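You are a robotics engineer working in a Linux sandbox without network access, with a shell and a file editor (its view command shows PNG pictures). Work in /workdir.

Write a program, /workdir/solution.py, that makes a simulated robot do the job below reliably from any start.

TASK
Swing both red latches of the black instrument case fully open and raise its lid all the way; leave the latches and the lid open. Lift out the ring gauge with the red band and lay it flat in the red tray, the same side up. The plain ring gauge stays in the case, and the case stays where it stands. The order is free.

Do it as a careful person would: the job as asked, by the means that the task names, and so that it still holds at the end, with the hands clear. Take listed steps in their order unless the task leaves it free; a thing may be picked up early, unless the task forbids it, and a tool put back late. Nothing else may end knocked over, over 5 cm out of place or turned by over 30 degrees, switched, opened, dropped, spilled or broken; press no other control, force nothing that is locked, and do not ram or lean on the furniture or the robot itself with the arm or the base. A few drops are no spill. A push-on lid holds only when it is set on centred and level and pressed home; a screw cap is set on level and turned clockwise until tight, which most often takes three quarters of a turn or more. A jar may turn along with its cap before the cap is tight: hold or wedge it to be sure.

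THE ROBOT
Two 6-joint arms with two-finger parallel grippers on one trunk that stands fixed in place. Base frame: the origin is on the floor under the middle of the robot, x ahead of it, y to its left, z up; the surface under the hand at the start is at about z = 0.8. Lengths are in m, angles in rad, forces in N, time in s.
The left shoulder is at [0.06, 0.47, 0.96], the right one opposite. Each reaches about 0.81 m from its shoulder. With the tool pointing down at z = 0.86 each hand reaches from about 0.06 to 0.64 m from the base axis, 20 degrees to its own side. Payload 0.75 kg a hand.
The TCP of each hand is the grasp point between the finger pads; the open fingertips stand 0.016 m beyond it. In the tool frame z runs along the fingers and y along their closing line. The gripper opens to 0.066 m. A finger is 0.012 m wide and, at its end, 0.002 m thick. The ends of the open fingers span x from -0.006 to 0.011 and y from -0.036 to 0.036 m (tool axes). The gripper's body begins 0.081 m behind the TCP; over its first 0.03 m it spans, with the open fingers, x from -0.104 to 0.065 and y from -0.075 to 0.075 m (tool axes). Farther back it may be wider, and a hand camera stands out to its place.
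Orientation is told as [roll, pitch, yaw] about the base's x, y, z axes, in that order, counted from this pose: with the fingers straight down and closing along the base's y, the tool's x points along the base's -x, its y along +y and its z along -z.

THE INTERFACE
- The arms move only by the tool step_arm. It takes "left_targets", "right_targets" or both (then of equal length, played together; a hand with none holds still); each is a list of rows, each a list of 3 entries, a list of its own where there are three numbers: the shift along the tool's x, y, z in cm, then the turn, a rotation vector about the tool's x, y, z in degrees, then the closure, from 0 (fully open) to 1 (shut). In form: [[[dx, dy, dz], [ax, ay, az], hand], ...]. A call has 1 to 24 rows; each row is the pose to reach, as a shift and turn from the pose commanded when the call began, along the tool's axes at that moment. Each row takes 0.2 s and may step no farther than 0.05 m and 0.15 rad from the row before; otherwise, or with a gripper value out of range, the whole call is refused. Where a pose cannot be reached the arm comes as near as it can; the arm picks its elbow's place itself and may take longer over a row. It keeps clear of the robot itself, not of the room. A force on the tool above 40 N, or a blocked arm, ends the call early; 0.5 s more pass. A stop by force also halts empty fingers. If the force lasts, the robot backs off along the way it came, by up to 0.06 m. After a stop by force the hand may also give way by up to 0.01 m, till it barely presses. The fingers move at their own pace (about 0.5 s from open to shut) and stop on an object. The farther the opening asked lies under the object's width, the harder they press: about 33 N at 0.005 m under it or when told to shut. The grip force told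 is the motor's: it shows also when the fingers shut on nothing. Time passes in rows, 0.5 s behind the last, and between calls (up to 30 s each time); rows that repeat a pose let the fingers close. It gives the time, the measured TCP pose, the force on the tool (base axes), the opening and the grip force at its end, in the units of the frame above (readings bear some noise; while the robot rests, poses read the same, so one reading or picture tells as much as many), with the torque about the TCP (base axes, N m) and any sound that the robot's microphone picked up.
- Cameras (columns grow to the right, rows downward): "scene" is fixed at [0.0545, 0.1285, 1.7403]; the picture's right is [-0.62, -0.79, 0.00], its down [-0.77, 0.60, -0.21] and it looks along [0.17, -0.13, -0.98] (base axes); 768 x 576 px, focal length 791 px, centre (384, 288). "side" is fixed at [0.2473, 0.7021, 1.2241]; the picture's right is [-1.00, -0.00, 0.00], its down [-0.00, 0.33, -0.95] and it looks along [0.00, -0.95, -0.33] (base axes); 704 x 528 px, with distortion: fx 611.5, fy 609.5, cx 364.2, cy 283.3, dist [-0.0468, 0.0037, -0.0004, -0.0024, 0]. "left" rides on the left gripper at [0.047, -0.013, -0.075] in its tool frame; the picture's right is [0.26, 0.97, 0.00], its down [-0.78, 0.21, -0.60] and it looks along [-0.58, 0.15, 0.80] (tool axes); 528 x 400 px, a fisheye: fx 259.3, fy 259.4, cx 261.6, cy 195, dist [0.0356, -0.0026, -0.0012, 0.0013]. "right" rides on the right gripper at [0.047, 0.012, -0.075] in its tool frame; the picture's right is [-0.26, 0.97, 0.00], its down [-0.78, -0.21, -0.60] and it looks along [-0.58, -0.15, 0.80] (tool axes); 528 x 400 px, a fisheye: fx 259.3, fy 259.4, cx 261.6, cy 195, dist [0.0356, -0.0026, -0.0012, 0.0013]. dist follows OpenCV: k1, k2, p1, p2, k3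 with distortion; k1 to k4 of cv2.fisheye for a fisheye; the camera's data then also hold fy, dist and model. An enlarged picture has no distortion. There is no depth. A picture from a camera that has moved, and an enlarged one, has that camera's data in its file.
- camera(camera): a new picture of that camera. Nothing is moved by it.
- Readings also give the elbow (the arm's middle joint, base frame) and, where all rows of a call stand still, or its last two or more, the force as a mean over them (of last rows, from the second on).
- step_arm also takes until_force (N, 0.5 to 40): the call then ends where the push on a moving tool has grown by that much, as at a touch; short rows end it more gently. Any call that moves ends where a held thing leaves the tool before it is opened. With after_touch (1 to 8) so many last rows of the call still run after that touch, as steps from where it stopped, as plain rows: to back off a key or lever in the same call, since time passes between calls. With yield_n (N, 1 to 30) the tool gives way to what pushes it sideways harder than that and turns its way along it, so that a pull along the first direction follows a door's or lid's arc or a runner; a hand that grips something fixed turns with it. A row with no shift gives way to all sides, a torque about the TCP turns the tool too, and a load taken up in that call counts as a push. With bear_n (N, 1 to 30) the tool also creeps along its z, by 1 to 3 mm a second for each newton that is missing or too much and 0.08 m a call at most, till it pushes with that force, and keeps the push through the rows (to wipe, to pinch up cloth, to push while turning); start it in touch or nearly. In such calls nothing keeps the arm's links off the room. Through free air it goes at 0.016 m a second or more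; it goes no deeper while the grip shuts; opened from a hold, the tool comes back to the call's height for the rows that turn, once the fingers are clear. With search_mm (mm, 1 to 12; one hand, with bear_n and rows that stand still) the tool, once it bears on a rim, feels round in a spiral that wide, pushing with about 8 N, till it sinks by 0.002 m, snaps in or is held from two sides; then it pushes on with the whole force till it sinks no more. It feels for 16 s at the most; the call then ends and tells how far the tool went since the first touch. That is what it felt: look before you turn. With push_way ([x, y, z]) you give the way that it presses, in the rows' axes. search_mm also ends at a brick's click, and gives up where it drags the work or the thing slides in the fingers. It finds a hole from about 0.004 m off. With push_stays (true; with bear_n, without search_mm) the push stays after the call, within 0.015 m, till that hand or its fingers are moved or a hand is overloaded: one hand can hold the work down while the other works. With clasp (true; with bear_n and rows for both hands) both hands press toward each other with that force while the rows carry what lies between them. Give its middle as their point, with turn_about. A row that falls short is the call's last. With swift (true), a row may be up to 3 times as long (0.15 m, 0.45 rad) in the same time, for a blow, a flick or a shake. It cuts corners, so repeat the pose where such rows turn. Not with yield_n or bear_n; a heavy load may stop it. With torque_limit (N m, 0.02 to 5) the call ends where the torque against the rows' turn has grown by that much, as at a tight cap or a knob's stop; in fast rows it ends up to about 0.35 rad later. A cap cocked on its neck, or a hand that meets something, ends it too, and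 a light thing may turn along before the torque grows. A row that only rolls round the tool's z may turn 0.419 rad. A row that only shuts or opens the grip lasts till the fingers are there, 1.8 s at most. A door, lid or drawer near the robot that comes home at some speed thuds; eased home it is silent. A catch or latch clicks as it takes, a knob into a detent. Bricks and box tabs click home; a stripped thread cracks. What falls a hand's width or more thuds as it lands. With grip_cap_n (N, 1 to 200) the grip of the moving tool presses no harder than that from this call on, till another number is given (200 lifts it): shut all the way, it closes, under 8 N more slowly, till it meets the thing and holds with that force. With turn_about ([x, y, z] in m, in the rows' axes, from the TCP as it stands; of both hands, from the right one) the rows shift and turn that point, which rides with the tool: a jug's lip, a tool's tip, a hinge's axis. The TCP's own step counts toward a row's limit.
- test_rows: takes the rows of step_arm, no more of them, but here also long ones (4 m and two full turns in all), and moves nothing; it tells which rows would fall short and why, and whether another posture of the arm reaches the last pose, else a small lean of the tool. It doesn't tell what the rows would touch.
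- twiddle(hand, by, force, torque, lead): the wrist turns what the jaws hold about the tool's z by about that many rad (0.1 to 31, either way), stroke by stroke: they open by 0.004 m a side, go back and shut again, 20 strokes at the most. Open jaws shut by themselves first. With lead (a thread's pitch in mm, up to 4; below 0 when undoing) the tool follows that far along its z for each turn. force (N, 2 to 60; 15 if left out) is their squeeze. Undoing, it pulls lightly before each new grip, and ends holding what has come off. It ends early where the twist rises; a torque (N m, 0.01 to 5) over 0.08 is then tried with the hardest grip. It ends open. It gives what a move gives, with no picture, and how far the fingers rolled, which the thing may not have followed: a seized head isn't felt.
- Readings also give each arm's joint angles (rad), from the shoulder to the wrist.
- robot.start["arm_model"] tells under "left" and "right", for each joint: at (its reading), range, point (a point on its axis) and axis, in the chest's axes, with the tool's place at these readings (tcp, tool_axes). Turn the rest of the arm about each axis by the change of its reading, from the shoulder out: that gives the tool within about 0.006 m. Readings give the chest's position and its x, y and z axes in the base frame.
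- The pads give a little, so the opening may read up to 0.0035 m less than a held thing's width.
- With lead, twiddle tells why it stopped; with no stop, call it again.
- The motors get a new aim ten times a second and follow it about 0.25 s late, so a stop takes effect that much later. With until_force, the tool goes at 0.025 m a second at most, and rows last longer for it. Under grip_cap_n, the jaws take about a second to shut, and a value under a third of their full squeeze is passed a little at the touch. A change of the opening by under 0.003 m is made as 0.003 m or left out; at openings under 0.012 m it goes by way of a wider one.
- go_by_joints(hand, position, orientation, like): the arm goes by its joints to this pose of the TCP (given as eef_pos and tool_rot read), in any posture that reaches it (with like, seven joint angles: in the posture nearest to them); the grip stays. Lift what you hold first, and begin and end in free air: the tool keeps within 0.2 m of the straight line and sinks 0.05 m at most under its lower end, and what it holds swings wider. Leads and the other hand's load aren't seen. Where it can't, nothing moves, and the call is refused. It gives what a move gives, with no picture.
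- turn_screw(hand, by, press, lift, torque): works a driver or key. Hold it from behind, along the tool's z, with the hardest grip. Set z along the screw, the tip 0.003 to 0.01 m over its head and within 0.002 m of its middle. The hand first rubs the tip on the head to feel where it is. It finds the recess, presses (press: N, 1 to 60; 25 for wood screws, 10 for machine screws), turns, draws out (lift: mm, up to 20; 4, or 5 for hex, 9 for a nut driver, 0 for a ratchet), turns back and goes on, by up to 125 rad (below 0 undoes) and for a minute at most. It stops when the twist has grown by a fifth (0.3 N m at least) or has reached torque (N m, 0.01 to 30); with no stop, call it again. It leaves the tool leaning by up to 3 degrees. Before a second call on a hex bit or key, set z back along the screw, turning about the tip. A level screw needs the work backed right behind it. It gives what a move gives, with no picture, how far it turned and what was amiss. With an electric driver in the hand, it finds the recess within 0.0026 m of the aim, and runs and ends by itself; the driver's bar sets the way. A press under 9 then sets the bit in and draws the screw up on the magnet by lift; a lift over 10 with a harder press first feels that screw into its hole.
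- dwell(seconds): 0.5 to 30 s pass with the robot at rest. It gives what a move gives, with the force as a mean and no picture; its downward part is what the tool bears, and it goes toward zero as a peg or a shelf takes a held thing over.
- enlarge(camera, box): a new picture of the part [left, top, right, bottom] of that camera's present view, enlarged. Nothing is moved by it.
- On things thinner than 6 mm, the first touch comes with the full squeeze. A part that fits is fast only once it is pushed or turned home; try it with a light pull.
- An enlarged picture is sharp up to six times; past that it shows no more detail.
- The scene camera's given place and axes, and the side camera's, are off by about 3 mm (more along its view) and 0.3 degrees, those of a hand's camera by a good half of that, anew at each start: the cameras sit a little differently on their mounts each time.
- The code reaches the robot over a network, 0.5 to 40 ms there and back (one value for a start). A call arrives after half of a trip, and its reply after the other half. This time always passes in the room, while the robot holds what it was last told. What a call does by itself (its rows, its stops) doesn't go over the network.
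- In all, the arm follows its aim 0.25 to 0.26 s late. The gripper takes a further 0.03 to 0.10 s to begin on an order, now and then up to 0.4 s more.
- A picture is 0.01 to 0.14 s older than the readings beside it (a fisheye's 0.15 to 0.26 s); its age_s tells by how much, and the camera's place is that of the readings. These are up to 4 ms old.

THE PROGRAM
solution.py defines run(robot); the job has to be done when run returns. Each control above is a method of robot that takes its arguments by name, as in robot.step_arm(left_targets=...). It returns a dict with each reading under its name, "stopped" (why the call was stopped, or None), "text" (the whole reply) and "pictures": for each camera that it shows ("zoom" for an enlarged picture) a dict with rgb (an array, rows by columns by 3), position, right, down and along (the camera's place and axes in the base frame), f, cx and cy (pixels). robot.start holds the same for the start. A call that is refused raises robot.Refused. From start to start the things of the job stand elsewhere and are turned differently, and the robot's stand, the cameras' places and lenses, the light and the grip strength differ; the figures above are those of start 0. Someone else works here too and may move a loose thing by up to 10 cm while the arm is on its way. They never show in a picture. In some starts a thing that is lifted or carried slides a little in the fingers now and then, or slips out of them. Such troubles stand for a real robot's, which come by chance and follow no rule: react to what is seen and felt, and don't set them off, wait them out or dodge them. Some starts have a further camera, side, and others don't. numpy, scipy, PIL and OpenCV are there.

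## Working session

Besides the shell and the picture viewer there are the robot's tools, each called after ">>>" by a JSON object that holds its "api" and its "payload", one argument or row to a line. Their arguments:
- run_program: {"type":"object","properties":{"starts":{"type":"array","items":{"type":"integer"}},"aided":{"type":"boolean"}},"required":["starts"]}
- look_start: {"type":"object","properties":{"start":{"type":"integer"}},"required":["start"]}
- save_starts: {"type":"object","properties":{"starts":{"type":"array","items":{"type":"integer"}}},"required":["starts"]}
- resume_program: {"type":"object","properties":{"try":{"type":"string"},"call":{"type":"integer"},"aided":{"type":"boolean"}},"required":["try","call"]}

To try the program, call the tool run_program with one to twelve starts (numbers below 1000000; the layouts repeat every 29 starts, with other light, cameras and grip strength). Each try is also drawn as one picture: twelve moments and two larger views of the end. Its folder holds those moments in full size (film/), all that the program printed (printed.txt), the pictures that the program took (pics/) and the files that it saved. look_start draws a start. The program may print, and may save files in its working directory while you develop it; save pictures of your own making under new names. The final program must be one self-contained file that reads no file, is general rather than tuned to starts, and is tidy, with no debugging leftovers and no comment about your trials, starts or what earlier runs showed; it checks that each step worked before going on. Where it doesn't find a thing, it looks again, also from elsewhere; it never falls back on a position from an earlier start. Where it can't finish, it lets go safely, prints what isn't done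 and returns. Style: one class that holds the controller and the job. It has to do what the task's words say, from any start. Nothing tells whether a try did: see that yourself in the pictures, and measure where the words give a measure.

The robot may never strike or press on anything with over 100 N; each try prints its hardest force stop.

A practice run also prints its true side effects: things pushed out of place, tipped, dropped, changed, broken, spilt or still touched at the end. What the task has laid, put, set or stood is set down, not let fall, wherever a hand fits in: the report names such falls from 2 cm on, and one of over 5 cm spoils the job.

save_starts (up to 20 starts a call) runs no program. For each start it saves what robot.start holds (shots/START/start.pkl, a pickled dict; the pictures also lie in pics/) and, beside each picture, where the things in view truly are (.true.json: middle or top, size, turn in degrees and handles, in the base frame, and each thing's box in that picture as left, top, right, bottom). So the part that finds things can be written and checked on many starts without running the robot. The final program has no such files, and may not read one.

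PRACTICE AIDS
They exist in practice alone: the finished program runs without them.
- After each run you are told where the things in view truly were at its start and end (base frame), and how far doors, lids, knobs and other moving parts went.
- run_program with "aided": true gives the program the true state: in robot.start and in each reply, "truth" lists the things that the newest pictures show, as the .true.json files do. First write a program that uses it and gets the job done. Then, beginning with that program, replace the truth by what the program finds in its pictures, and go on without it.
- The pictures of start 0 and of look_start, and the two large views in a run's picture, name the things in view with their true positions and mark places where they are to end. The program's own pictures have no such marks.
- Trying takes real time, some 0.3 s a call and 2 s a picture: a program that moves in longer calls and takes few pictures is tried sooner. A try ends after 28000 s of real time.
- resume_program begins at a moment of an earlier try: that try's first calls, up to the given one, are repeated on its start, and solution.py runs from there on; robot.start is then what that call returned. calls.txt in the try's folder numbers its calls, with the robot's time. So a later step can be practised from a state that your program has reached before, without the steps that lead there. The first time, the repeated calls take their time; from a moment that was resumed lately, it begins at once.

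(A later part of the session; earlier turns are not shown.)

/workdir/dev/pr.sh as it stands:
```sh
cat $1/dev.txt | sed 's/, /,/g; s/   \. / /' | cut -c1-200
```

>>> {"api": "run_program", "payload": {
  "starts": [5,10,15,16,17,18,21,22,23,24,26,28],
  "aided": true
}}

```text
start 5: the program ran to its end; ended at 190 s after 136 calls; force stops 0; side effects: none; picture: runs/024_start5/film.png
truly, at the start (base frame, m): left case latch middle [0.304, 0.062, 0.836], turned to 0.0 degrees (shut 0.0, open 80.0); right case latch middle [0.304, -0.122, 0.836], turned to 0.0 degrees (shut 0.0, open 80.0); instrument case lid middle [0.403, -0.03, 0.85], turned to -0.0 degrees (shut 0.0, open 100.0); scrap tray middle [0.439, -0.357, 0.812], turned -179.0 degrees; instrument case middle [0.396, -0.03, 0.818], turned -90.0 degrees; projector lamp switch middle [0.535, -0.25, 0.86], turned to -0.0 degrees (shut 0.0, open 70.0); projector focus dial middle [0.535, -0.33, 0.86], turned to -0.0 degrees (shut 0.0, open 200.0); plain impact blank middle [0.4, 0.355, 0.809], turned -86.0 degrees
truly, at the end (base frame, m): left case latch middle [0.3, 0.071, 0.817], turned to 80.0 degrees (shut 0.0, open 80.0); right case latch middle [0.295, -0.113, 0.817], turned to 80.0 degrees (shut 0.0, open 80.0); instrument case lid middle [0.528, -0.027, 0.923], turned to 99.5 degrees (shut 0.0, open 100.0); red-banded ring gauge middle [0.437, -0.357, 0.813], turned -121.0 degrees; scrap tray middle [0.438, -0.358, 0.812], turned -179.0 degrees; plain impact blank middle [0.4, 0.355, 0.809], turned -86.0 degrees; steel specimen tray middle [0.44, 0.4, 0.808], turned -90.0 degrees; projector focus dial middle [0.535, -0.33, 0.86], turned to -0.0 degrees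 (shut 0.0, open 200.0); test order middle [0.46, -0.55, 0.8], its own corners [[0.348, -0.487, 0.801], [0.363, -0.635, 0.8], [0.572, -0.613, 0.8], [0.557, -0.465, 0.8]], 100% lying open; projector lamp switch middle [0.535, -0.25, 0.86], turned to -0.0 degrees (shut 0.0, open 70.0)
truly, parts that move: left case latch turns from 0 (shut) to 80 (open) degrees: 0 at the start, 0 to 80 on the way, 80 at the end; right case latch turns from 0 (shut) to 80 (open) degrees: 0 at the start, 0 to 80 on the way, 80 at the end; instrument case lid turns from 0 (shut) to 100 (open) degrees: -0 at the start, -0 to 99.5 on the way, 99.5 at the end; projector lamp switch turns from 0 (shut) to 70 (open) degrees: -0 at the start, -0 to -0 on the way, -0 at the end; projector focus dial turns from 0 (shut) to 200 (open) degrees: -0 at the start, -0 to -0 on the way, -0 at the end; middle window bench drawer slides from 0 (shut) to 380 (open) mm: 0 at the start, 0 to 0 on the way, 0 at the end; notching machine clamp lever turns from 0 (shut) to 70 (open) degrees: 0 at the start, 0 to 0 on the way, 0 at the end; notching clamp jaw slides from 0 (shut) to 13 (open) mm: 0 at the start, 0 to 0 on the way, 0 at the end
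The job is done.

start 10: the program ran to its end; ended at 235 s after 156 calls; force stops 0; side effects: none; picture: runs/024_start10/film.png
truly, at the start (base frame, m): left case latch middle [0.362, 0.162, 0.836], turned to 0.0 degrees (shut 0.0, open 80.0); right case latch middle [0.362, -0.022, 0.836], turned to 0.0 degrees (shut 0.0, open 80.0); instrument case lid middle [0.461, 0.07, 0.85], turned to -0.0 degrees (shut 0.0, open 100.0); scrap tray middle [0.357, -0.268, 0.812], turned -16.0 degrees; projector lamp switch middle [0.485, -0.15, 0.86], turned to -0.0 degrees (shut 0.0, open 70.0); projector focus dial middle [0.485, -0.23, 0.86], turned to -0.0 degrees (shut 0.0, open 200.0); instrument case middle [0.454, 0.07, 0.818], turned -90.0 degrees; notching machine clamp lever middle [0.64, 0.335, 1.023], turned to 0.0 degrees (shut 0.0, open 70.0); notching machine wheel middle [0.66, 0.154, 0.923], turned to 0.0 degrees (shut 0.0, open 720.0)
truly, at the end (base frame, m): left case latch middle [0.338, 0.146, 0.817], turned to 80.0 degrees (shut 0.0, open 80.0); right case latch middle [0.35, -0.037, 0.817], turned to 80.0 degrees (shut 0.0, open 80.0); instrument case lid middle [0.575, 0.069, 0.923], turned to 100.0 degrees (shut 0.0, open 100.0); red-banded ring gauge middle [0.354, -0.268, 0.813], turned -116.0 degrees; scrap tray middle [0.357, -0.268, 0.812], turned -16.0 degrees; plain impact blank middle [0.35, 0.455, 0.809], turned -86.0 degrees; plain impact blank middle [0.39, 0.455, 0.809], turned -87.0 degrees; notched impact bar middle [0.35, 0.545, 0.809], turned -89.0 degrees; steel specimen tray middle [0.39, 0.5, 0.808], turned -90.0 degrees; test order middle [0.41, -0.45, 0.8], its own corners [[0.298, -0.387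, 0.801], [0.313, -0.535, 0.8], [0.522, -0.513, 0.8], [0.507, -0.365, 0.8]], 100% lying open; notched impact bar middle [0.39, 0.545, 0.809], turned -92.0 degrees; plain impact blank middle [0.43, 0.455, 0.809], turned -88.0 degrees; notched impact bar middle [0.43, 0.545, 0.809], turned -94.0 degrees; projector focus dial middle [0.485, -0.23, 0.86], turned to -0.0 degrees (shut 0.0, open 200.0); notching machine clamp lever middle [0.64, 0.335, 1.023], turned to 0.0 degrees (shut 0.0, open 70.0); projector stage wheel middle [0.59, -0.469, 0.871], turned to 0.0 degrees (shut -360.0, open 360.0)
truly, parts that move: left case latch turns from 0 (shut) to 80 (open) degrees: 0 at the start, 0 to 80 on the way, 80 at the end; right case latch turns from 0 (shut) to 80 (open) degrees: 0 at the start, 0 to 80 on the way, 80 at the end; instrument case lid turns from 0 (shut) to 100 (open) degrees: -0 at the start, -0 to 100 on the way, 100 at the end; projector lamp switch turns from 0 (shut) to 70 (open) degrees: -0 at the start, -0 to -0 on the way, -0 at the end; projector focus dial turns from 0 (shut) to 200 (open) degrees: -0 at the start, -0 to -0 on the way, -0 at the end; notching machine clamp lever turns from 0 (shut) to 70 (open) degrees: 0 at the start, 0 to 0 on the way, 0 at the end; notching machine wheel turns from 0 (shut) to 720 (open) degrees: 0 at the start, 0 to 0 on the way, 0 at the end; projector stage wheel turns from -360 (shut) to 360 (open) degrees: 0 at the start, 0 to 0 on the way, 0 at the end
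The job is done.

start 15: the program ran to its end; ended at 200 s after 138 calls; force stops 0; side effects: none; picture: runs/024_start15/film.png
truly, at the start (base frame, m): left case latch middle [0.296, 0.112, 0.836], turned to 0.0 degrees (shut 0.0, open 80.0); right case latch middle [0.296, -0.072, 0.836], turned to 0.0 degrees (shut 0.0, open 80.0); instrument case lid middle [0.395, 0.02, 0.85], turned to -0.0 degrees (shut 0.0, open 100.0); scrap tray middle [0.388, -0.207, 0.812], turned -136.0 degrees; projector lamp switch middle [0.535, -0.2, 0.86], turned to -0.0 degrees (shut 0.0, open 70.0); instrument case middle [0.388, 0.02, 0.818], turned -90.0 degrees; projector focus dial middle [0.535, -0.28, 0.86], turned to -0.0 degrees (shut 0.0, open 200.0); plain impact blank middle [0.4, 0.405, 0.809], turned -86.0 degrees; notching machine clamp lever middle [0.69, 0.285, 1.023], turned to 0.0 degrees (shut 0.0, open 70.0); plain impact blank middle [0.44, 0.405, 0.809], turned -87.0 degrees; plain impact blank middle [0.48, 0.405, 0.809], turned -88.0 degrees; notching ram middle [0.743, 0.23, 1.163], slid to 0.0 (shut 0.0, open 0.12); notching machine wheel middle [0.71, 0.104, 0.923], turned to 0.0 degrees (shut 0.0, open 720.0); steel specimen tray middle [0.44, 0.45, 0.808], turned -90.0 degrees
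truly, at the end (base frame, m): left case latch middle [0.29, 0.113, 0.817], turned to 80.0 degrees (shut 0.0, open 80.0); right case latch middle [0.288, -0.071, 0.817], turned to 80.0 degrees (shut 0.0, open 80.0); instrument case lid middle [0.52, 0.018, 0.923], turned to 100.0 degrees (shut 0.0, open 100.0); red-banded ring gauge middle [0.384, -0.214, 0.813], turned -103.0 degrees; scrap tray middle [0.388, -0.211, 0.812], turned -136.0 degrees; plain impact blank middle [0.4, 0.405, 0.809], turned -86.0 degrees; notched impact bar middle [0.4, 0.495, 0.809], turned -89.0 degrees; plain impact blank middle [0.44, 0.405, 0.809], turned -87.0 degrees; steel specimen tray middle [0.44, 0.45, 0.808], turned -90.0 degrees; notched impact bar middle [0.44, 0.495, 0.809], turned -92.0 degrees; test order middle [0.46, -0.5, 0.8], its own corners [[0.348, -0.437, 0.801], [0.363, -0.585, 0.8], [0.572, -0.563, 0.8], [0.557, -0.415, 0.8]], 100% lying open; plain impact blank middle [0.48, 0.405, 0.809], turned -88.0 degrees; notched impact bar middle [0.48, 0.495, 0.809], turned -94.0 degrees; projector focus dial middle [0.535, -0.28, 0.86], turned to -0.0 degrees (shut 0.0, open 200.0)
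truly, parts that move: left case latch turns from 0 (shut) to 80 (open) degrees: 0 at the start, 0 to 80 on the way, 80 at the end; right case latch turns from 0 (shut) to 80 (open) degrees: 0 at the start, 0 to 80 on the way, 80 at the end; instrument case lid turns from 0 (shut) to 100 (open) degrees: -0 at the start, -0 to 100 on the way, 100 at the end; projector lamp switch turns from 0 (shut) to 70 (open) degrees: -0 at the start, -0 to -0 on the way, -0 at the end; projector focus dial turns from 0 (shut) to 200 (open) degrees: -0 at the start, -0 to -0 on the way, -0 at the end; notching machine clamp lever turns from 0 (shut) to 70 (open) degrees: 0 at the start, 0 to 0 on the way, 0 at the end; notching ram slides from 0 (shut) to 120 (open) mm: 0 at the start, 0 to 0 on the way, 0 at the end; notching machine wheel turns from 0 (shut) to 720 (open) degrees: 0 at the start, 0 to 0 on the way, 0 at the end
The job is done.

start 16: the program ran to its end; ended at 229 s after 163 calls; force stops 0; side effects: none; picture: runs/024_start16/film.png
truly, at the start (base frame, m): left case latch middle [0.341, 0.031, 0.836], turned to 0.0 degrees (shut 0.0, open 80.0); right case latch middle [0.341, -0.153, 0.836], turned to 0.0 degrees (shut 0.0, open 80.0); instrument case lid middle [0.44, -0.061, 0.85], turned to -0.0 degrees (shut 0.0, open 100.0); red-banded ring gauge middle [0.44, -0.111, 0.814], turned -88.0 degrees; scrap tray middle [0.439, -0.252, 0.812], turned -1.0 degrees; projector lamp switch middle [0.535, -0.2, 0.86], turned to -0.0 degrees (shut 0.0, open 70.0); instrument case middle [0.433, -0.061, 0.818], turned -90.0 degrees; projector focus dial middle [0.535, -0.28, 0.86], turned to -0.0 degrees (shut 0.0, open 200.0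)
truly, at the end (base frame, m): left case latch middle [0.328, 0.048, 0.817], turned to 80.0 degrees (shut 0.0, open 80.0); right case latch middle [0.308, -0.134, 0.817], turned to 80.0 degrees (shut 0.0, open 80.0); instrument case lid middle [0.548, -0.069, 0.923], turned to 100.0 degrees (shut 0.0, open 100.0); red-banded ring gauge middle [0.435, -0.251, 0.813], turned -103.0 degrees; scrap tray middle [0.439, -0.252, 0.812], turned -1.0 degrees; plain impact blank middle [0.4, 0.405, 0.809], turned -86.0 degrees; notched impact bar middle [0.4, 0.495, 0.809], turned -89.0 degrees; plain impact blank middle [0.44, 0.405, 0.809], turned -87.0 degrees; steel specimen tray middle [0.44, 0.45, 0.808], turned -90.0 degrees; notched impact bar middle [0.44, 0.495, 0.809], turned -92.0 degrees; plain impact blank middle [0.48, 0.405, 0.809], turned -88.0 degrees; test order middle [0.46, -0.5, 0.8], its own corners [[0.348, -0.437, 0.801], [0.363, -0.585, 0.8], [0.572, -0.563, 0.8], [0.557, -0.415, 0.8]], 100% lying open; notched impact bar middle [0.48, 0.495, 0.809], turned -94.0 degrees; projector focus dial middle [0.535, -0.28, 0.86], turned to -0.0 degrees (shut 0.0, open 200.0); cooling bath power switch middle [0.555, 0.56, 0.865], turned to -0.0 degrees (shut 0.0, open 70.0)
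truly, parts that move: left case latch turns from 0 (shut) to 80 (open) degrees: 0 at the start, 0 to 80 on the way, 80 at the end; right case latch turns from 0 (shut) to 80 (open) degrees: 0 at the start, 0 to 80 on the way, 80 at the end; instrument case lid turns from 0 (shut) to 100 (open) degrees: -0 at the start, -0 to 100 on the way, 100 at the end; projector lamp switch turns from 0 (shut) to 70 (open) degrees: -0 at the start, -0 to -0 on the way, -0 at the end; projector focus dial turns from 0 (shut) to 200 (open) degrees: -0 at the start, -0 to -0 on the way, -0 at the end; cooling bath power switch turns from 0 (shut) to 70 (open) degrees: -0 at the start, -0 to -0 on the way, -0 at the end; middle window bench drawer slides from 0 (shut) to 380 (open) mm: 0 at the start, 0 to 0 on the way, 0 at the end; notching clamp jaw slides from 0 (shut) to 13 (open) mm: 0 at the start, 0 to 0 on the way, 0 at the end
The job is done.

start 17: the program ran to its end; ended at 191 s after 132 calls; force stops 0; side effects: none; picture: runs/024_start17/film.png
truly, at the start (base frame, m): left case latch middle [0.341, 0.233, 0.836], turned to 0.0 degrees (shut 0.0, open 80.0); right case latch middle [0.341, 0.049, 0.836], turned to 0.0 degrees (shut 0.0, open 80.0); instrument case lid middle [0.44, 0.141, 0.85], turned to -0.0 degrees (shut 0.0, open 100.0); scrap tray middle [0.382, -0.079, 0.812], turned 179.0 degrees; instrument case middle [0.433, 0.141, 0.818], turned -90.0 degrees; projector lamp switch middle [0.535, -0.15, 0.86], turned to -0.0 degrees (shut 0.0, open 70.0); projector focus dial middle [0.535, -0.23, 0.86], turned to -0.0 degrees (shut 0.0, open 200.0); plain impact blank middle [0.4, 0.455, 0.809], turned -86.0 degrees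; plain impact blank middle [0.44, 0.455, 0.809], turned -87.0 degrees; notching machine clamp lever middle [0.69, 0.335, 1.023], turned to 0.0 degrees (shut 0.0, open 70.0); plain impact blank middle [0.48, 0.455, 0.809], turned -88.0 degrees
truly, at the end (base frame, m): left case latch middle [0.337, 0.239, 0.817], turned to 80.0 degrees (shut 0.0, open 80.0); right case latch middle [0.331, 0.055, 0.817], turned to 80.0 degrees (shut 0.0, open 80.0); instrument case lid middle [0.566, 0.14, 0.923], turned to 100.0 degrees (shut 0.0, open 100.0); red-banded ring gauge middle [0.381, -0.076, 0.813], turned -105.0 degrees; scrap tray middle [0.381, -0.076, 0.812], turned 179.0 degrees; plain impact blank middle [0.4, 0.455, 0.809], turned -86.0 degrees; plain impact blank middle [0.44, 0.455, 0.809], turned -87.0 degrees; steel specimen tray middle [0.44, 0.5, 0.808], turned -90.0 degrees; test order middle [0.46, -0.45, 0.8], its own corners [[0.348, -0.387, 0.801], [0.363, -0.535, 0.8], [0.572, -0.513, 0.8], [0.557, -0.365, 0.8]], 100% lying open; notched impact bar middle [0.44, 0.545, 0.809], turned -92.0 degrees; plain impact blank middle [0.48, 0.455, 0.809], turned -88.0 degrees; notched impact bar middle [0.48, 0.545, 0.809], turned -94.0 degrees; thread ring gauge middle [0.448, 0.194, 0.814], turned -90.0 degrees; projector focus dial middle [0.535, -0.23, 0.86], turned to -0.0 degrees (shut 0.0, open 200.0)
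truly, parts that move: left case latch turns from 0 (shut) to 80 (open) degrees: 0 at the start, 0 to 80 on the way, 80 at the end; right case latch turns from 0 (shut) to 80 (open) degrees: 0 at the start, 0 to 80 on the way, 80 at the end; instrument case lid turns from 0 (shut) to 100 (open) degrees: -0 at the start, -0 to 100 on the way, 100 at the end; projector lamp switch turns from 0 (shut) to 70 (open) degrees: -0 at the start, -0 to -0 on the way, -0 at the end; projector focus dial turns from 0 (shut) to 200 (open) degrees: -0 at the start, -0 to -0 on the way, -0 at the end; notching machine clamp lever turns from 0 (shut) to 70 (open) degrees: 0 at the start, 0 to 0 on the way, 0 at the end; projector stage slides from -10 (shut) to 10 (open) mm: 0 at the start, 0 to 0 on the way, 0 at the end; middle window bench drawer slides from 0 (shut) to 380 (open) mm: 0 at the start, 0 to 0 on the way, 0 at the end
The job is done.

start 18: the program ran to its end; ended at 226 s after 157 calls; force stops 0; side effects: none; picture: runs/024_start18/film.png
truly, at the start (base frame, m): left case latch middle [0.341, 0.133, 0.836], turned to 0.0 degrees (shut 0.0, open 80.0); right case latch middle [0.341, -0.051, 0.836], turned to 0.0 degrees (shut 0.0, open 80.0); instrument case lid middle [0.44, 0.041, 0.85], turned to -0.0 degrees (shut 0.0, open 100.0); scrap tray middle [0.487, -0.182, 0.812], turned -87.0 degrees; thread ring gauge middle [0.44, 0.091, 0.814], turned -88.0 degrees; instrument case middle [0.433, 0.041, 0.818], turned -90.0 degrees; projector lamp switch middle [0.535, -0.25, 0.86], turned to -0.0 degrees (shut 0.0, open 70.0); plain impact blank middle [0.4, 0.355, 0.809], turned -86.0 degrees; plain impact blank middle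 [0.44, 0.355, 0.809], turned -87.0 degrees; plain impact blank middle [0.48, 0.355, 0.809], turned -88.0 degrees; projector focus dial middle [0.535, -0.33, 0.86], turned to -0.0 degrees (shut 0.0, open 200.0); notching machine clamp lever middle [0.69, 0.235, 1.023], turned to 0.0 degrees (shut 0.0, open 70.0)
truly, at the end (base frame, m): left case latch middle [0.335, 0.134, 0.817], turned to 80.0 degrees (shut 0.0, open 80.0); right case latch middle [0.337, -0.05, 0.817], turned to 80.0 degrees (shut 0.0, open 80.0); instrument case lid middle [0.567, 0.044, 0.923], turned to 100.0 degrees (shut 0.0, open 100.0); red-banded ring gauge middle [0.479, -0.183, 0.813], turned -117.0 degrees; scrap tray middle [0.486, -0.182, 0.812], turned -87.0 degrees; notched impact bar middle [0.4, 0.445, 0.809], turned -89.0 degrees; plain impact blank middle [0.4, 0.355, 0.809], turned -86.0 degrees; notched impact bar middle [0.44, 0.445, 0.809], turned -92.0 degrees; steel specimen tray middle [0.44, 0.4, 0.808], turned -90.0 degrees; plain impact blank middle [0.44, 0.355, 0.809], turned -87.0 degrees; notched impact bar middle [0.48, 0.445, 0.809], turned -94.0 degrees; test order middle [0.46, -0.55, 0.8], its own corners [[0.348, -0.487, 0.801], [0.363, -0.635, 0.8], [0.572, -0.613, 0.8], [0.557, -0.465, 0.8]], 100% lying open; plain impact blank middle [0.48, 0.355, 0.809], turned -88.0 degrees; projector focus dial middle [0.535, -0.33, 0.86], turned to -0.0 degrees (shut 0.0, open 200.0); projector lamp switch middle [0.535, -0.25, 0.86], turned to -0.0 degrees (shut 0.0, open 70.0)
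truly, parts that move: left case latch turns from 0 (shut) to 80 (open) degrees: 0 at the start, 0 to 80 on the way, 80 at the end; right case latch turns from 0 (shut) to 80 (open) degrees: 0 at the start, 0 to 80 on the way, 80 at the end; instrument case lid turns from 0 (shut) to 100 (open) degrees: -0 at the start, -0 to 100 on the way, 100 at the end; projector lamp switch turns from 0 (shut) to 70 (open) degrees: -0 at the start, -0 to -0 on the way, -0 at the end; projector focus dial turns from 0 (shut) to 200 (open) degrees: -0 at the start, -0 to -0 on the way, -0 at the end; notching machine clamp lever turns from 0 (shut) to 70 (open) degrees: 0 at the start, 0 to 0 on the way, 0 at the end; cooling bath power switch turns from 0 (shut) to 70 (open) degrees: -0 at the start, -0 to -0 on the way, -0 at the end; cooling bath temperature dial turns from 0 (shut) to 120 (open) degrees: -0 at the start, -0 to -0 on the way, -0 at the end
The job is done.

start 21: the program ran to its end; ended at 272 s after 190 calls; force stops 0; side effects: extenso case was pushed out of place; picture: runs/024_start21/film.png
truly, at the start (base frame, m): left case latch middle [0.341, 0.251, 0.836], turned to 0.0 degrees (shut 0.0, open 80.0); right case latch middle [0.341, 0.067, 0.836], turned to 0.0 degrees (shut 0.0, open 80.0); instrument case lid middle [0.44, 0.159, 0.85], turned to -0.0 degrees (shut 0.0, open 100.0); red-banded ring gauge middle [0.44, 0.109, 0.814], turned -88.0 degrees; scrap tray middle [0.421, -0.151, 0.812], turned 24.0 degrees; instrument case middle [0.433, 0.159, 0.818], turned -90.0 degrees; plain impact blank middle [0.4, 0.405, 0.809], turned -86.0 degrees; test order middle [0.46, -0.5, 0.8], its own corners [[0.348,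 -0.437, 0.801], [0.363, -0.585, 0.8], [0.572, -0.563, 0.8], [0.557, -0.415, 0.8]], 100% lying open; plain impact blank middle [0.44, 0.405, 0.809], turned -87.0 degrees; plain impact blank middle [0.48, 0.405, 0.809], turned -88.0 degrees; notching machine clamp lever middle [0.69, 0.285, 1.023], turned to 0.0 degrees (shut 0.0, open 70.0); steel specimen tray middle [0.44, 0.45, 0.808], turned -90.0 degrees; projector focus dial middle [0.535, -0.28, 0.86], turned to -0.0 degrees (shut 0.0, open 200.0); notched impact bar middle [0.4, 0.495, 0.809], turned -89.0 degrees; notching clamp jaw middle [0.699, 0.23, 0.978], slid to 0.0 (shut 0.0, open 0.013); notched impact bar middle [0.44, 0.495, 0.809], turned -92.0 degrees
truly, at the end (base frame, m): left case latch middle [0.365, 0.286, 0.817], turned to 80.0 degrees (shut 0.0, open 80.0); right case latch middle [0.365, 0.102, 0.817], turned to 80.0 degrees (shut 0.0, open 80.0); instrument case lid middle [0.597, 0.194, 0.923], turned to 100.0 degrees (shut 0.0, open 100.0); red-banded ring gauge middle [0.415, -0.155, 0.813], turned -111.0 degrees; scrap tray middle [0.419, -0.152, 0.812], turned 24.0 degrees; plain impact blank middle [0.4, 0.405, 0.809], turned -86.0 degrees; notched impact bar middle [0.4, 0.495, 0.809], turned -89.0 degrees; plain impact blank middle [0.44, 0.405, 0.809], turned -87.0 degrees; steel specimen tray middle [0.44, 0.45, 0.808], turned -90.0 degrees; notched impact bar middle [0.44, 0.495, 0.809], turned -92.0 degrees; test order middle [0.46, -0.5, 0.8], its own corners [[0.348, -0.437, 0.801], [0.363, -0.585, 0.8], [0.572, -0.563, 0.8], [0.557, -0.415, 0.8]], 100% lying open; plain impact blank middle [0.48, 0.405, 0.809], turned -88.0 degrees; thread ring gauge middle [0.476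, 0.244, 0.814], turned -88.0 degrees; projector focus dial middle [0.535, -0.28, 0.86], turned to -0.0 degrees (shut 0.0, open 200.0); instrument case middle [0.47, 0.194, 0.818], turned -90.0 degrees
truly, parts that move: left case latch turns from 0 (shut) to 80 (open) degrees: 0 at the start, 0 to 80 on the way, 80 at the end; right case latch turns from 0 (shut) to 80 (open) degrees: 0 at the start, 0 to 80 on the way, 80 at the end; instrument case lid turns from 0 (shut) to 100 (open) degrees: -0 at the start, -0 to 100 on the way, 100 at the end; notching machine clamp lever turns from 0 (shut) to 70 (open) degrees: 0 at the start, 0 to 0 on the way, 0 at the end; projector focus dial turns from 0 (shut) to 200 (open) degrees: -0 at the start, -0 to -0 on the way, -0 at the end; notching clamp jaw slides from 0 (shut) to 13 (open) mm: 0 at the start, 0 to 0 on the way, 0 at the end; projector stage wheel turns from -360 (shut) to 360 (open) degrees: 0 at the start, 0 to 0 on the way, 0 at the end; projector lamp switch turns from 0 (shut) to 70 (open) degrees: -0 at the start, -0 to -0 on the way, -0 at the end
The job is done.

start 22: the program ran to its end; ended at 205 s after 138 calls; force stops 0; side effects: none; picture: runs/024_start22/film.png
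truly, at the start (base frame, m): left case latch middle [0.391, 0.131, 0.836], turned to 0.0 degrees (shut 0.0, open 80.0); right case latch middle [0.391, -0.053, 0.836], turned to 0.0 degrees (shut 0.0, open 80.0); instrument case lid middle [0.49, 0.039, 0.85], turned to -0.0 degrees (shut 0.0, open 100.0); scrap tray middle [0.456, -0.217, 0.812], turned 7.0 degrees; instrument case middle [0.483, 0.039, 0.818], turned -90.0 degrees; plain impact blank middle [0.45, 0.355, 0.809], turned -86.0 degrees; projector lamp switch middle [0.585, -0.25, 0.86], turned to -0.0 degrees (shut 0.0, open 70.0); plain impact blank middle [0.49, 0.355, 0.809], turned -87.0 degrees
truly, at the end (base frame, m): left case latch middle [0.384, 0.128, 0.817], turned to 80.0 degrees (shut 0.0, open 80.0); right case latch middle [0.384, -0.056, 0.817], turned to 80.0 degrees (shut 0.0, open 80.0); instrument case lid middle [0.616, 0.037, 0.923], turned to 100.0 degrees (shut 0.0, open 100.0); red-banded ring gauge middle [0.45, -0.221, 0.813], turned -102.0 degrees; scrap tray middle [0.454, -0.219, 0.812], turned 7.0 degrees; notched impact bar middle [0.45, 0.445, 0.809], turned -89.0 degrees; plain impact blank middle [0.45, 0.355, 0.809], turned -86.0 degrees; notched impact bar middle [0.49, 0.445, 0.809], turned -92.0 degrees; steel specimen tray middle [0.49, 0.4, 0.808], turned -90.0 degrees; plain impact blank middle [0.49, 0.355, 0.809], turned -87.0 degrees; notched impact bar middle [0.53, 0.445, 0.809], turned -94.0 degrees; plain impact blank middle [0.53, 0.355, 0.809], turned -88.0 degrees; test order middle [0.51, -0.55, 0.8], its own corners [[0.398, -0.487, 0.801], [0.413, -0.635, 0.8], [0.622, -0.613, 0.8], [0.607, -0.465, 0.8]], 100% lying open; projector focus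 dial middle [0.585, -0.33, 0.86], turned to -0.0 degrees (shut 0.0, open 200.0)
truly, parts that move: left case latch turns from 0 (shut) to 80 (open) degrees: 0 at the start, 0 to 80 on the way, 80 at the end; right case latch turns from 0 (shut) to 80 (open) degrees: 0 at the start, 0 to 80 on the way, 80 at the end; instrument case lid turns from 0 (shut) to 100 (open) degrees: -0 at the start, -0 to 100 on the way, 100 at the end; projector lamp switch turns from 0 (shut) to 70 (open) degrees: -0 at the start, -0 to -0 on the way, -0 at the end; projector focus dial turns from 0 (shut) to 200 (open) degrees: -0 at the start, -0 to -0 on the way, -0 at the end; middle window bench drawer slides from 0 (shut) to 380 (open) mm: 0 at the start, 0 to 0 on the way, 0 at the end; notching machine wheel turns from 0 (shut) to 720 (open) degrees: 0 at the start, 0 to 0 on the way, 0 at the end; right window bench top drawer slides from 0 (shut) to 380 (open) mm: 0 at the start, 0 to 0 on the way, 0 at the end
The job is done.

start 23: the program ran to its end; ended at 203 s after 142 calls; force stops 0; side effects: none; picture: runs/024_start23/film.png
truly, at the start (base frame, m): left case latch middle [0.291, 0.117, 0.836], turned to 0.0 degrees (shut 0.0, open 80.0); right case latch middle [0.291, -0.067, 0.836], turned to 0.0 degrees (shut 0.0, open 80.0); instrument case lid middle [0.39, 0.025, 0.85], turned to -0.0 degrees (shut 0.0, open 100.0); red-banded ring gauge middle [0.39, -0.025, 0.814], turned -88.0 degrees; scrap tray middle [0.36, -0.277, 0.812], turned -94.0 degrees; projector lamp switch middle [0.485, -0.15, 0.86], turned to -0.0 degrees (shut 0.0, open 70.0); instrument case middle [0.383, 0.025, 0.818], turned -90.0 degrees; projector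 focus dial middle [0.485, -0.23, 0.86], turned to -0.0 degrees (shut 0.0, open 200.0); notching clamp jaw middle [0.649, 0.28, 0.978], slid to 0.0 (shut 0.0, open 0.013); notching machine clamp lever middle [0.64, 0.335, 1.023], turned to 0.0 degrees (shut 0.0, open 70.0); notching machine wheel middle [0.66, 0.154, 0.923], turned to 0.0 degrees (shut 0.0, open 720.0)
truly, at the end (base frame, m): left case latch middle [0.289, 0.121, 0.817], turned to 80.0 degrees (shut 0.0, open 80.0); right case latch middle [0.284, -0.063, 0.817], turned to 80.0 degrees (shut 0.0, open 80.0); instrument case lid middle [0.518, 0.023, 0.923], turned to 100.0 degrees (shut 0.0, open 100.0); red-banded ring gauge middle [0.354, -0.278, 0.813], turned -103.0 degrees; scrap tray middle [0.359, -0.277, 0.812], turned -94.0 degrees; plain impact blank middle [0.35, 0.455, 0.809], turned -86.0 degrees; plain impact blank middle [0.39, 0.455, 0.809], turned -87.0 degrees; notched impact bar middle [0.35, 0.545, 0.809], turned -89.0 degrees; steel specimen tray middle [0.39, 0.5, 0.808], turned -90.0 degrees; test order middle [0.41, -0.45, 0.8], its own corners [[0.298, -0.387, 0.801], [0.313, -0.535, 0.8], [0.522, -0.513, 0.8], [0.507, -0.365, 0.8]], 100% lying open; notched impact bar middle [0.39, 0.545, 0.809], turned -92.0 degrees; plain impact blank middle [0.43, 0.455, 0.809], turned -88.0 degrees; notched impact bar middle [0.43, 0.545, 0.809], turned -94.0 degrees; projector focus dial middle [0.485, -0.23, 0.86], turned to -0.0 degrees (shut 0.0, open 200.0); cooling bath power switch middle [0.505, 0.61, 0.865], turned to -0.0 degrees (shut 0.0, open 70.0); notching machine clamp lever middle [0.64, 0.335, 1.023], turned to 0.0 degrees (shut 0.0, open 70.0)
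truly, parts that move: left case latch turns from 0 (shut) to 80 (open) degrees: 0 at the start, 0 to 80 on the way, 80 at the end; right case latch turns from 0 (shut) to 80 (open) degrees: 0 at the start, 0 to 80 on the way, 80 at the end; instrument case lid turns from 0 (shut) to 100 (open) degrees: -0 at the start, -0 to 100 on the way, 100 at the end; projector lamp switch turns from 0 (shut) to 70 (open) degrees: -0 at the start, -0 to -0 on the way, -0 at the end; projector focus dial turns from 0 (shut) to 200 (open) degrees: -0 at the start, -0 to -0 on the way, -0 at the end; notching clamp jaw slides from 0 (shut) to 13 (open) mm: 0 at the start, 0 to 0 on the way, 0 at the end; notching machine clamp lever turns from 0 (shut) to 70 (open) degrees: 0 at the start, 0 to 0 on the way, 0 at the end; notching machine wheel turns from 0 (shut) to 720 (open) degrees: 0 at the start, 0 to 0 on the way, 0 at the end
The job is done.

start 24: the program ran to its end; ended at 217 s after 153 calls; force stops 0; side effects: none; picture: runs/024_start24/film.png
truly, at the start (base frame, m): left case latch middle [0.341, 0.114, 0.836], turned to 0.0 degrees (shut 0.0, open 80.0); right case latch middle [0.341, -0.07, 0.836], turned to 0.0 degrees (shut 0.0, open 80.0); instrument case lid middle [0.44, 0.022, 0.85], turned to -0.0 degrees (shut 0.0, open 100.0); scrap tray middle [0.401, -0.205, 0.812], turned -89.0 degrees; thread ring gauge middle [0.44, 0.072, 0.814], turned -88.0 degrees; projector lamp switch middle [0.535, -0.15, 0.86], turned to -0.0 degrees (shut 0.0, open 70.0); instrument case middle [0.433, 0.022, 0.818], turned -90.0 degrees; projector focus dial middle [0.535, -0.23, 0.86], turned to -0.0 degrees (shut 0.0, open 200.0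)
truly, at the end (base frame, m): left case latch middle [0.343, 0.113, 0.817], turned to 80.0 degrees (shut 0.0, open 80.0); right case latch middle [0.337, -0.07, 0.817], turned to 80.0 degrees (shut 0.0, open 80.0); instrument case lid middle [0.571, 0.015, 0.923], turned to 99.9 degrees (shut 0.0, open 100.0); red-banded ring gauge middle [0.396, -0.205, 0.813], turned -98.0 degrees; scrap tray middle [0.397, -0.205, 0.812], turned -88.0 degrees; plain impact blank middle [0.4, 0.455, 0.809], turned -86.0 degrees; notched impact bar middle [0.4, 0.545, 0.809], turned -89.0 degrees; plain impact blank middle [0.44, 0.455, 0.809], turned -87.0 degrees; test order middle [0.46, -0.45, 0.8], its own corners [[0.348, -0.387, 0.801], [0.363, -0.535, 0.8], [0.572, -0.513, 0.8], [0.557, -0.365, 0.8]], 100% lying open; steel specimen tray middle [0.44, 0.5, 0.808], turned -90.0 degrees; notched impact bar middle [0.44, 0.545, 0.809], turned -92.0 degrees; plain impact blank middle [0.48, 0.455, 0.809], turned -88.0 degrees; notched impact bar middle [0.48, 0.545, 0.809], turned -94.0 degrees; projector focus dial middle [0.535, -0.23, 0.86], turned to -0.0 degrees (shut 0.0, open 200.0)
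truly, parts that move: left case latch turns from 0 (shut) to 80 (open) degrees: 0 at the start, 0 to 80 on the way, 80 at the end; right case latch turns from 0 (shut) to 80 (open) degrees: 0 at the start, 0 to 80 on the way, 80 at the end; instrument case lid turns from 0 (shut) to 100 (open) degrees: -0 at the start, -0 to 99.9 on the way, 99.9 at the end; projector lamp switch turns from 0 (shut) to 70 (open) degrees: -0 at the start, -0 to -0 on the way, -0 at the end; projector focus dial turns from 0 (shut) to 200 (open) degrees: -0 at the start, -0 to -0 on the way, -0 at the end; right window bench top drawer slides from 0 (shut) to 380 (open) mm: 0 at the start, 0 to 0 on the way, 0 at the end; middle window bench drawer slides from 0 (shut) to 380 (open) mm: 0 at the start, 0 to 0 on the way, 0 at the end; notching machine wheel turns from 0 (shut) to 720 (open) degrees: 0 at the start, 0 to 0 on the way, 0 at the end
The job is done.

start 26: the program ran to its end; ended at 208 s after 145 calls; force stops 0; side effects: none; picture: runs/024_start26/film.png
truly, at the start (base frame, m): left case latch middle [0.341, 0.17, 0.836], turned to 0.0 degrees (shut 0.0, open 80.0); right case latch middle [0.341, -0.014, 0.836], turned to 0.0 degrees (shut 0.0, open 80.0); instrument case lid middle [0.44, 0.078, 0.85], turned to -0.0 degrees (shut 0.0, open 100.0); scrap tray middle [0.454, -0.28, 0.812], turned -21.0 degrees; plain impact blank middle [0.4, 0.305, 0.809], turned -86.0 degrees; plain impact blank middle [0.44, 0.305, 0.809], turned -87.0 degrees; instrument case middle [0.433, 0.078, 0.818], turned -90.0 degrees; plain impact blank middle [0.48, 0.305, 0.809], turned -88.0 degrees; steel specimen tray middle [0.44, 0.35, 0.808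], turned -90.0 degrees; notched impact bar middle [0.4, 0.395, 0.809], turned -89.0 degrees; notched impact bar middle [0.44, 0.395, 0.809], turned -92.0 degrees; notching machine clamp lever middle [0.69, 0.185, 1.023], turned to 0.0 degrees (shut 0.0, open 70.0); notched impact bar middle [0.48, 0.395, 0.809], turned -94.0 degrees; projector lamp switch middle [0.535, -0.3, 0.86], turned to -0.0 degrees (shut 0.0, open 70.0); notching clamp jaw middle [0.699, 0.13, 0.978], slid to 0.0 (shut 0.0, open 0.013)
truly, at the end (base frame, m): left case latch middle [0.334, 0.169, 0.817], turned to 80.0 degrees (shut 0.0, open 80.0); right case latch middle [0.332, -0.015, 0.817], turned to 80.0 degrees (shut 0.0, open 80.0); instrument case lid middle [0.564, 0.075, 0.923], turned to 100.0 degrees (shut 0.0, open 100.0); red-banded ring gauge middle [0.453, -0.279, 0.813], turned -114.0 degrees; scrap tray middle [0.452, -0.28, 0.812], turned -20.0 degrees; plain impact blank middle [0.4, 0.305, 0.809], turned -86.0 degrees; steel specimen tray middle [0.44, 0.35, 0.808], turned -90.0 degrees; plain impact blank middle [0.44, 0.305, 0.809], turned -87.0 degrees; projector focus dial middle [0.535, -0.38, 0.86], turned to -0.0 degrees (shut 0.0, open 200.0); plain impact blank middle [0.48, 0.305, 0.809], turned -88.0 degrees; projector lamp switch middle [0.535, -0.3, 0.86], turned to -0.0 degrees (shut 0.0, open 70.0); test order middle [0.46, -0.6, 0.8], its own corners [[0.348, -0.537, 0.801], [0.363, -0.685, 0.8], [0.572, -0.663, 0.8], [0.557, -0.515, 0.8]], 100% lying open
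truly, parts that move: left case latch turns from 0 (shut) to 80 (open) degrees: 0 at the start, 0 to 80 on the way, 80 at the end; right case latch turns from 0 (shut) to 80 (open) degrees: 0 at the start, 0 to 80 on the way, 80 at the end; instrument case lid turns from 0 (shut) to 100 (open) degrees: -0 at the start, -0 to 100 on the way, 100 at the end; notching machine clamp lever turns from 0 (shut) to 70 (open) degrees: 0 at the start, 0 to 0 on the way, 0 at the end; projector lamp switch turns from 0 (shut) to 70 (open) degrees: -0 at the start, -0 to -0 on the way, -0 at the end; notching clamp jaw slides from 0 (shut) to 13 (open) mm: 0 at the start, 0 to 0 on the way, 0 at the end; cooling bath power switch turns from 0 (shut) to 70 (open) degrees: -0 at the start, -0 to -0 on the way, -0 at the end; projector focus dial turns from 0 (shut) to 200 (open) degrees: -0 at the start, -0 to -0 on the way, -0 at the end
The job is done.

start 28: the program ran to its end; ended at 189 s after 131 calls; force stops 0; side effects: none; picture: runs/024_start28/film.png
truly, at the start (base frame, m): left case latch middle [0.291, 0.061, 0.836], turned to 0.0 degrees (shut 0.0, open 80.0); right case latch middle [0.291, -0.123, 0.836], turned to 0.0 degrees (shut 0.0, open 80.0); instrument case lid middle [0.39, -0.031, 0.85], turned to -0.0 degrees (shut 0.0, open 100.0); scrap tray middle [0.412, -0.332, 0.812], turned 160.0 degrees; projector lamp switch middle [0.485, -0.2, 0.86], turned to -0.0 degrees (shut 0.0, open 70.0); thread ring gauge middle [0.39, 0.019, 0.814], turned -88.0 degrees; instrument case middle [0.383, -0.031, 0.818], turned -90.0 degrees; projector focus dial middle [0.485, -0.28, 0.86], turned to -0.0 degrees (shut 0.0, open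 200.0); projector stage middle [0.65, -0.32, 0.938], slid to 0.0 (shut -0.01, open 0.01); notching machine wheel middle [0.66, 0.104, 0.923], turned to 0.0 degrees (shut 0.0, open 720.0); notching machine clamp lever middle [0.64, 0.285, 1.023], turned to 0.0 degrees (shut 0.0, open 70.0); notching ram middle [0.693, 0.23, 1.163], slid to 0.0 (shut 0.0, open 0.12)
truly, at the end (base frame, m): left case latch middle [0.285, 0.065, 0.817], turned to 80.0 degrees (shut 0.0, open 80.0); right case latch middle [0.282, -0.119, 0.817], turned to 80.0 degrees (shut 0.0, open 80.0); instrument case lid middle [0.515, -0.031, 0.923], turned to 100.0 degrees (shut 0.0, open 100.0); red-banded ring gauge middle [0.407, -0.333, 0.813], turned -116.0 degrees; scrap tray middle [0.411, -0.333, 0.812], turned 160.0 degrees; test order middle [0.41, -0.5, 0.8], its own corners [[0.298, -0.437, 0.801], [0.313, -0.585, 0.8], [0.522, -0.563, 0.8], [0.507, -0.415, 0.8]], 100% lying open; projector focus dial middle [0.485, -0.28, 0.86], turned to -0.0 degrees (shut 0.0, open 200.0); projector lamp switch middle [0.485, -0.2, 0.86], turned to -0.0 degrees (shut 0.0, open 70.0); notching machine clamp lever middle [0.64, 0.285, 1.023], turned to 0.0 degrees (shut 0.0, open 70.0); projector stage wheel middle [0.59, -0.519, 0.871], turned to 0.0 degrees (shut -360.0, open 360.0)
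truly, parts that move: left case latch turns from 0 (shut) to 80 (open) degrees: 0 at the start, 0 to 80 on the way, 80 at the end; right case latch turns from 0 (shut) to 80 (open) degrees: 0 at the start, 0 to 80 on the way, 80 at the end; instrument case lid turns from 0 (shut) to 100 (open) degrees: -0 at the start, -0 to 100 on the way, 100 at the end; projector lamp switch turns from 0 (shut) to 70 (open) degrees: -0 at the start, -0 to -0 on the way, -0 at the end; projector focus dial turns from 0 (shut) to 200 (open) degrees: -0 at the start, -0 to -0 on the way, -0 at the end; projector stage slides from -10 (shut) to 10 (open) mm: 0 at the start, 0 to 0 on the way, 0 at the end; notching machine wheel turns from 0 (shut) to 720 (open) degrees: 0 at the start, 0 to 0 on the way, 0 at the end; notching machine clamp lever turns from 0 (shut) to 70 (open) degrees: 0 at the start, 0 to 0 on the way, 0 at the end
The job is done.
```

```bash
cd /workdir; python3 dev/phases.py runs/024_* | cut -c1-260; sh dev/pr.sh runs/024_start21 | sed -n '/deliver_ring left/,/take_ring right -> True/p' | sed 's/ lid100.0//; s/L80.*R80/R/; s/tray\[.*//' | cut -c1-150 | head -50
```

```text
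start10 F p30 s80(1,3,-1) p21(3,-5,0) s80 lift 87~87 95~95(-6,-3,3) 100~100(-5,-3,2) take! take del | total -5,-8,4
start15 F p34(2,3,0) s80 p31(3,-4,0) s80 lift 87~87 94~94 100~100 take del | total 6,-0,-1
start16 F p32(2,-5,-0) s80 p32(2,4,0) s80 lift 90~90(-7,1,-2) 100~99(-7,5,-3) take STOPslip del take STOPslip del take del | total -10,6,-6
start17 F p34(2,3,-1) s80(1,3,-1) p36(2,-4,0) s80 lift 86~87 93~94 100~100 take del | total 6,3,-2
start18 F p0(3,5,0) p33 s80 p30(2,-4,0) s80(0,-2,1) lift 86~86 93~94 100~100 take del | total 8,2,1
start21 F p0(9,11,1) p0(8,12,0) p22(8,10,1) s80(6,11,-2) p29(4,-6,0) s80(2,-3,0) lift 86~86 93~94 100~101 take del take del | total 37,35,0
start22 F p31 s80(1,3,-1) p31(2,-4,0) s80(2,-3,1) lift 86~86 93~94 100~101 take del | total 6,-3,0
start23 F p28(2,3,0) s80(1,4,-1) p28(2,-4,0) s80 lift(3,-2,-1) 87~87 94~94 100~100 take del | total 8,1,-2
start24 F p27(2,3,-0) s80(1,5,-1) p0(4,-6,0) p27(2,-4,0) s80 lift(2,-3,-0) 86~86 92~92 100~100 take del | total 12,-4,-2
start26 F p32(2,2,-0) s80 p31(2,-4,0) s80 lift 87~86 94~93 100~100 take del | total 5,-2,-1
start28 F p29(3,-4,0) s80 p33(2,2,-0) s80(2,3,-1) lift 86~86 93~94 100~100 take del | total 6,2,-1
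start5 F p32 s80 p31 s80(2,5,-2) lift 86~87 93~94 99~100 take del | total 6,6,-2
153 deliver_ring left -> None  | R(37,35,0) ring[0.423,-0.005,0.809]t1
154  l 2 [422,3,821] e [-0.4,1.7,-1.5] w 0.0582 R(37,35,0) ring[0.422,-0.004,0.809]t0
155  l 2 [422,3,820] e [-0.4,1.2,-1.0] w 0.0653 R(37,35,0) ring[0.422,-0.004,0.809]t0
156  l 7 [417,7,853] e [4.5,-2.8,15.9] w 0.0659 R(37,35,0) ring[0.422,-0.004,0.809]t0
157  l 8 [380,6,955] e [1.8,-1.3,14.6] w 0.0659 R(37,35,0) ring[0.422,-0.004,0.809]t0
158  l 17 [217,420,1100] e [3.1,-0.0,-0.3] w 0.0659 R(37,35,0) ring[0.422,-0.004,0.809]t0
159 fit_tray -> [0.42,-0.149,23.812] (0.980,0.960)[[0.421,-0.151,0.812],24.0] | R(37,35,0) ring[0.422,-0.004,0.809]t0
159 shows_disc -> False 0.0 | R(37,35,0) ring[0.422,-0.004,0.809]t0
160  l 22 [403,27,924] e [2.0,-1.4,11.4] w 0.0659 R(37,35,0) ring[0.422,-0.004,0.809]t0
161  l 2 [404,26,927] e [0.7,-0.8,8.9] w 0.0659 R(37,35,0) ring[0.422,-0.004,0.809]t0
163 fit_ring -> ([424.7,1.7,810.6],[-15.9,20.3,999.7]) (1.000,130,(0.600,-3.200,-3.400,-1.200,-0.900)) | R(37,35,0) ring[0.422,-0.004,0.809]t0
163 choose_grasp -> (right,30,0,[0.42,-0.149,23.812])  | R(37,35,0) ring[0.422,-0.004,0.809]t0
164  l 5 [365,26,958] e [-0.3,-0.3,11.7] w 0.0659 R(37,35,0) ring[0.422,-0.004,0.809]t0
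165  l 16 [218,420,1102] e [1.7,-0.1,-1.8] w 0.0659 R(37,35,0) ring[0.422,-0.004,0.809]t0
166  r 24 [410,-18,860] e [-0.2,0.4,1.5] w 0.0656 R(37,35,0) ring[0.422,-0.004,0.809]t0
167  r 2 [411,-17,861] e [-0.6,-0.7,0.4] w 0.0656 R(37,35,0) ring[0.422,-0.004,0.809]t0
169 fit_ring -> ([414.2,1.1,804.7],[13.0,-9.9,999.9]) (1.000,150,(1.900,5.200,-9.300,0.600,0.700)) | R(37,35,0) ring[0.422,-0.004,0.809]t0
170  r 6 [400,-17,827] e [-0.1,-0.8,0.9] w 0.0656 R(37,35,0) ring[0.422,-0.004,0.809]t0
171  r 2 [399,-19,825] e [0.7,1.0,3.5] w 0.0656 R(37,35,0) ring[0.422,-0.004,0.809]t0
172  r 2 [401,-17,828] e [-1.1,-0.6,0.3] w 0.0656 R(37,35,0) ring[0.422,-0.004,0.809]t0
173  r 2 [401,-17,828] e [-1.1,-0.8,0.2] w 0.0656 R(37,35,0) ring[0.422,-0.004,0.809]t0
174  r 8 [413,1,821] e [0.1,-1.2,-4.6] w 0.0656 R(37,35,0) ring[0.422,-0.004,0.809]t0
175  r 2 [413,2,820] e [0.0,-2.8,-4.4] w 0.0589 R(37,35,0) ring[0.423,-0.004,0.809]t0
175 take_ring right -> True  | R(37,35,0) ring[0.423,-0.004,0.809]t0
```

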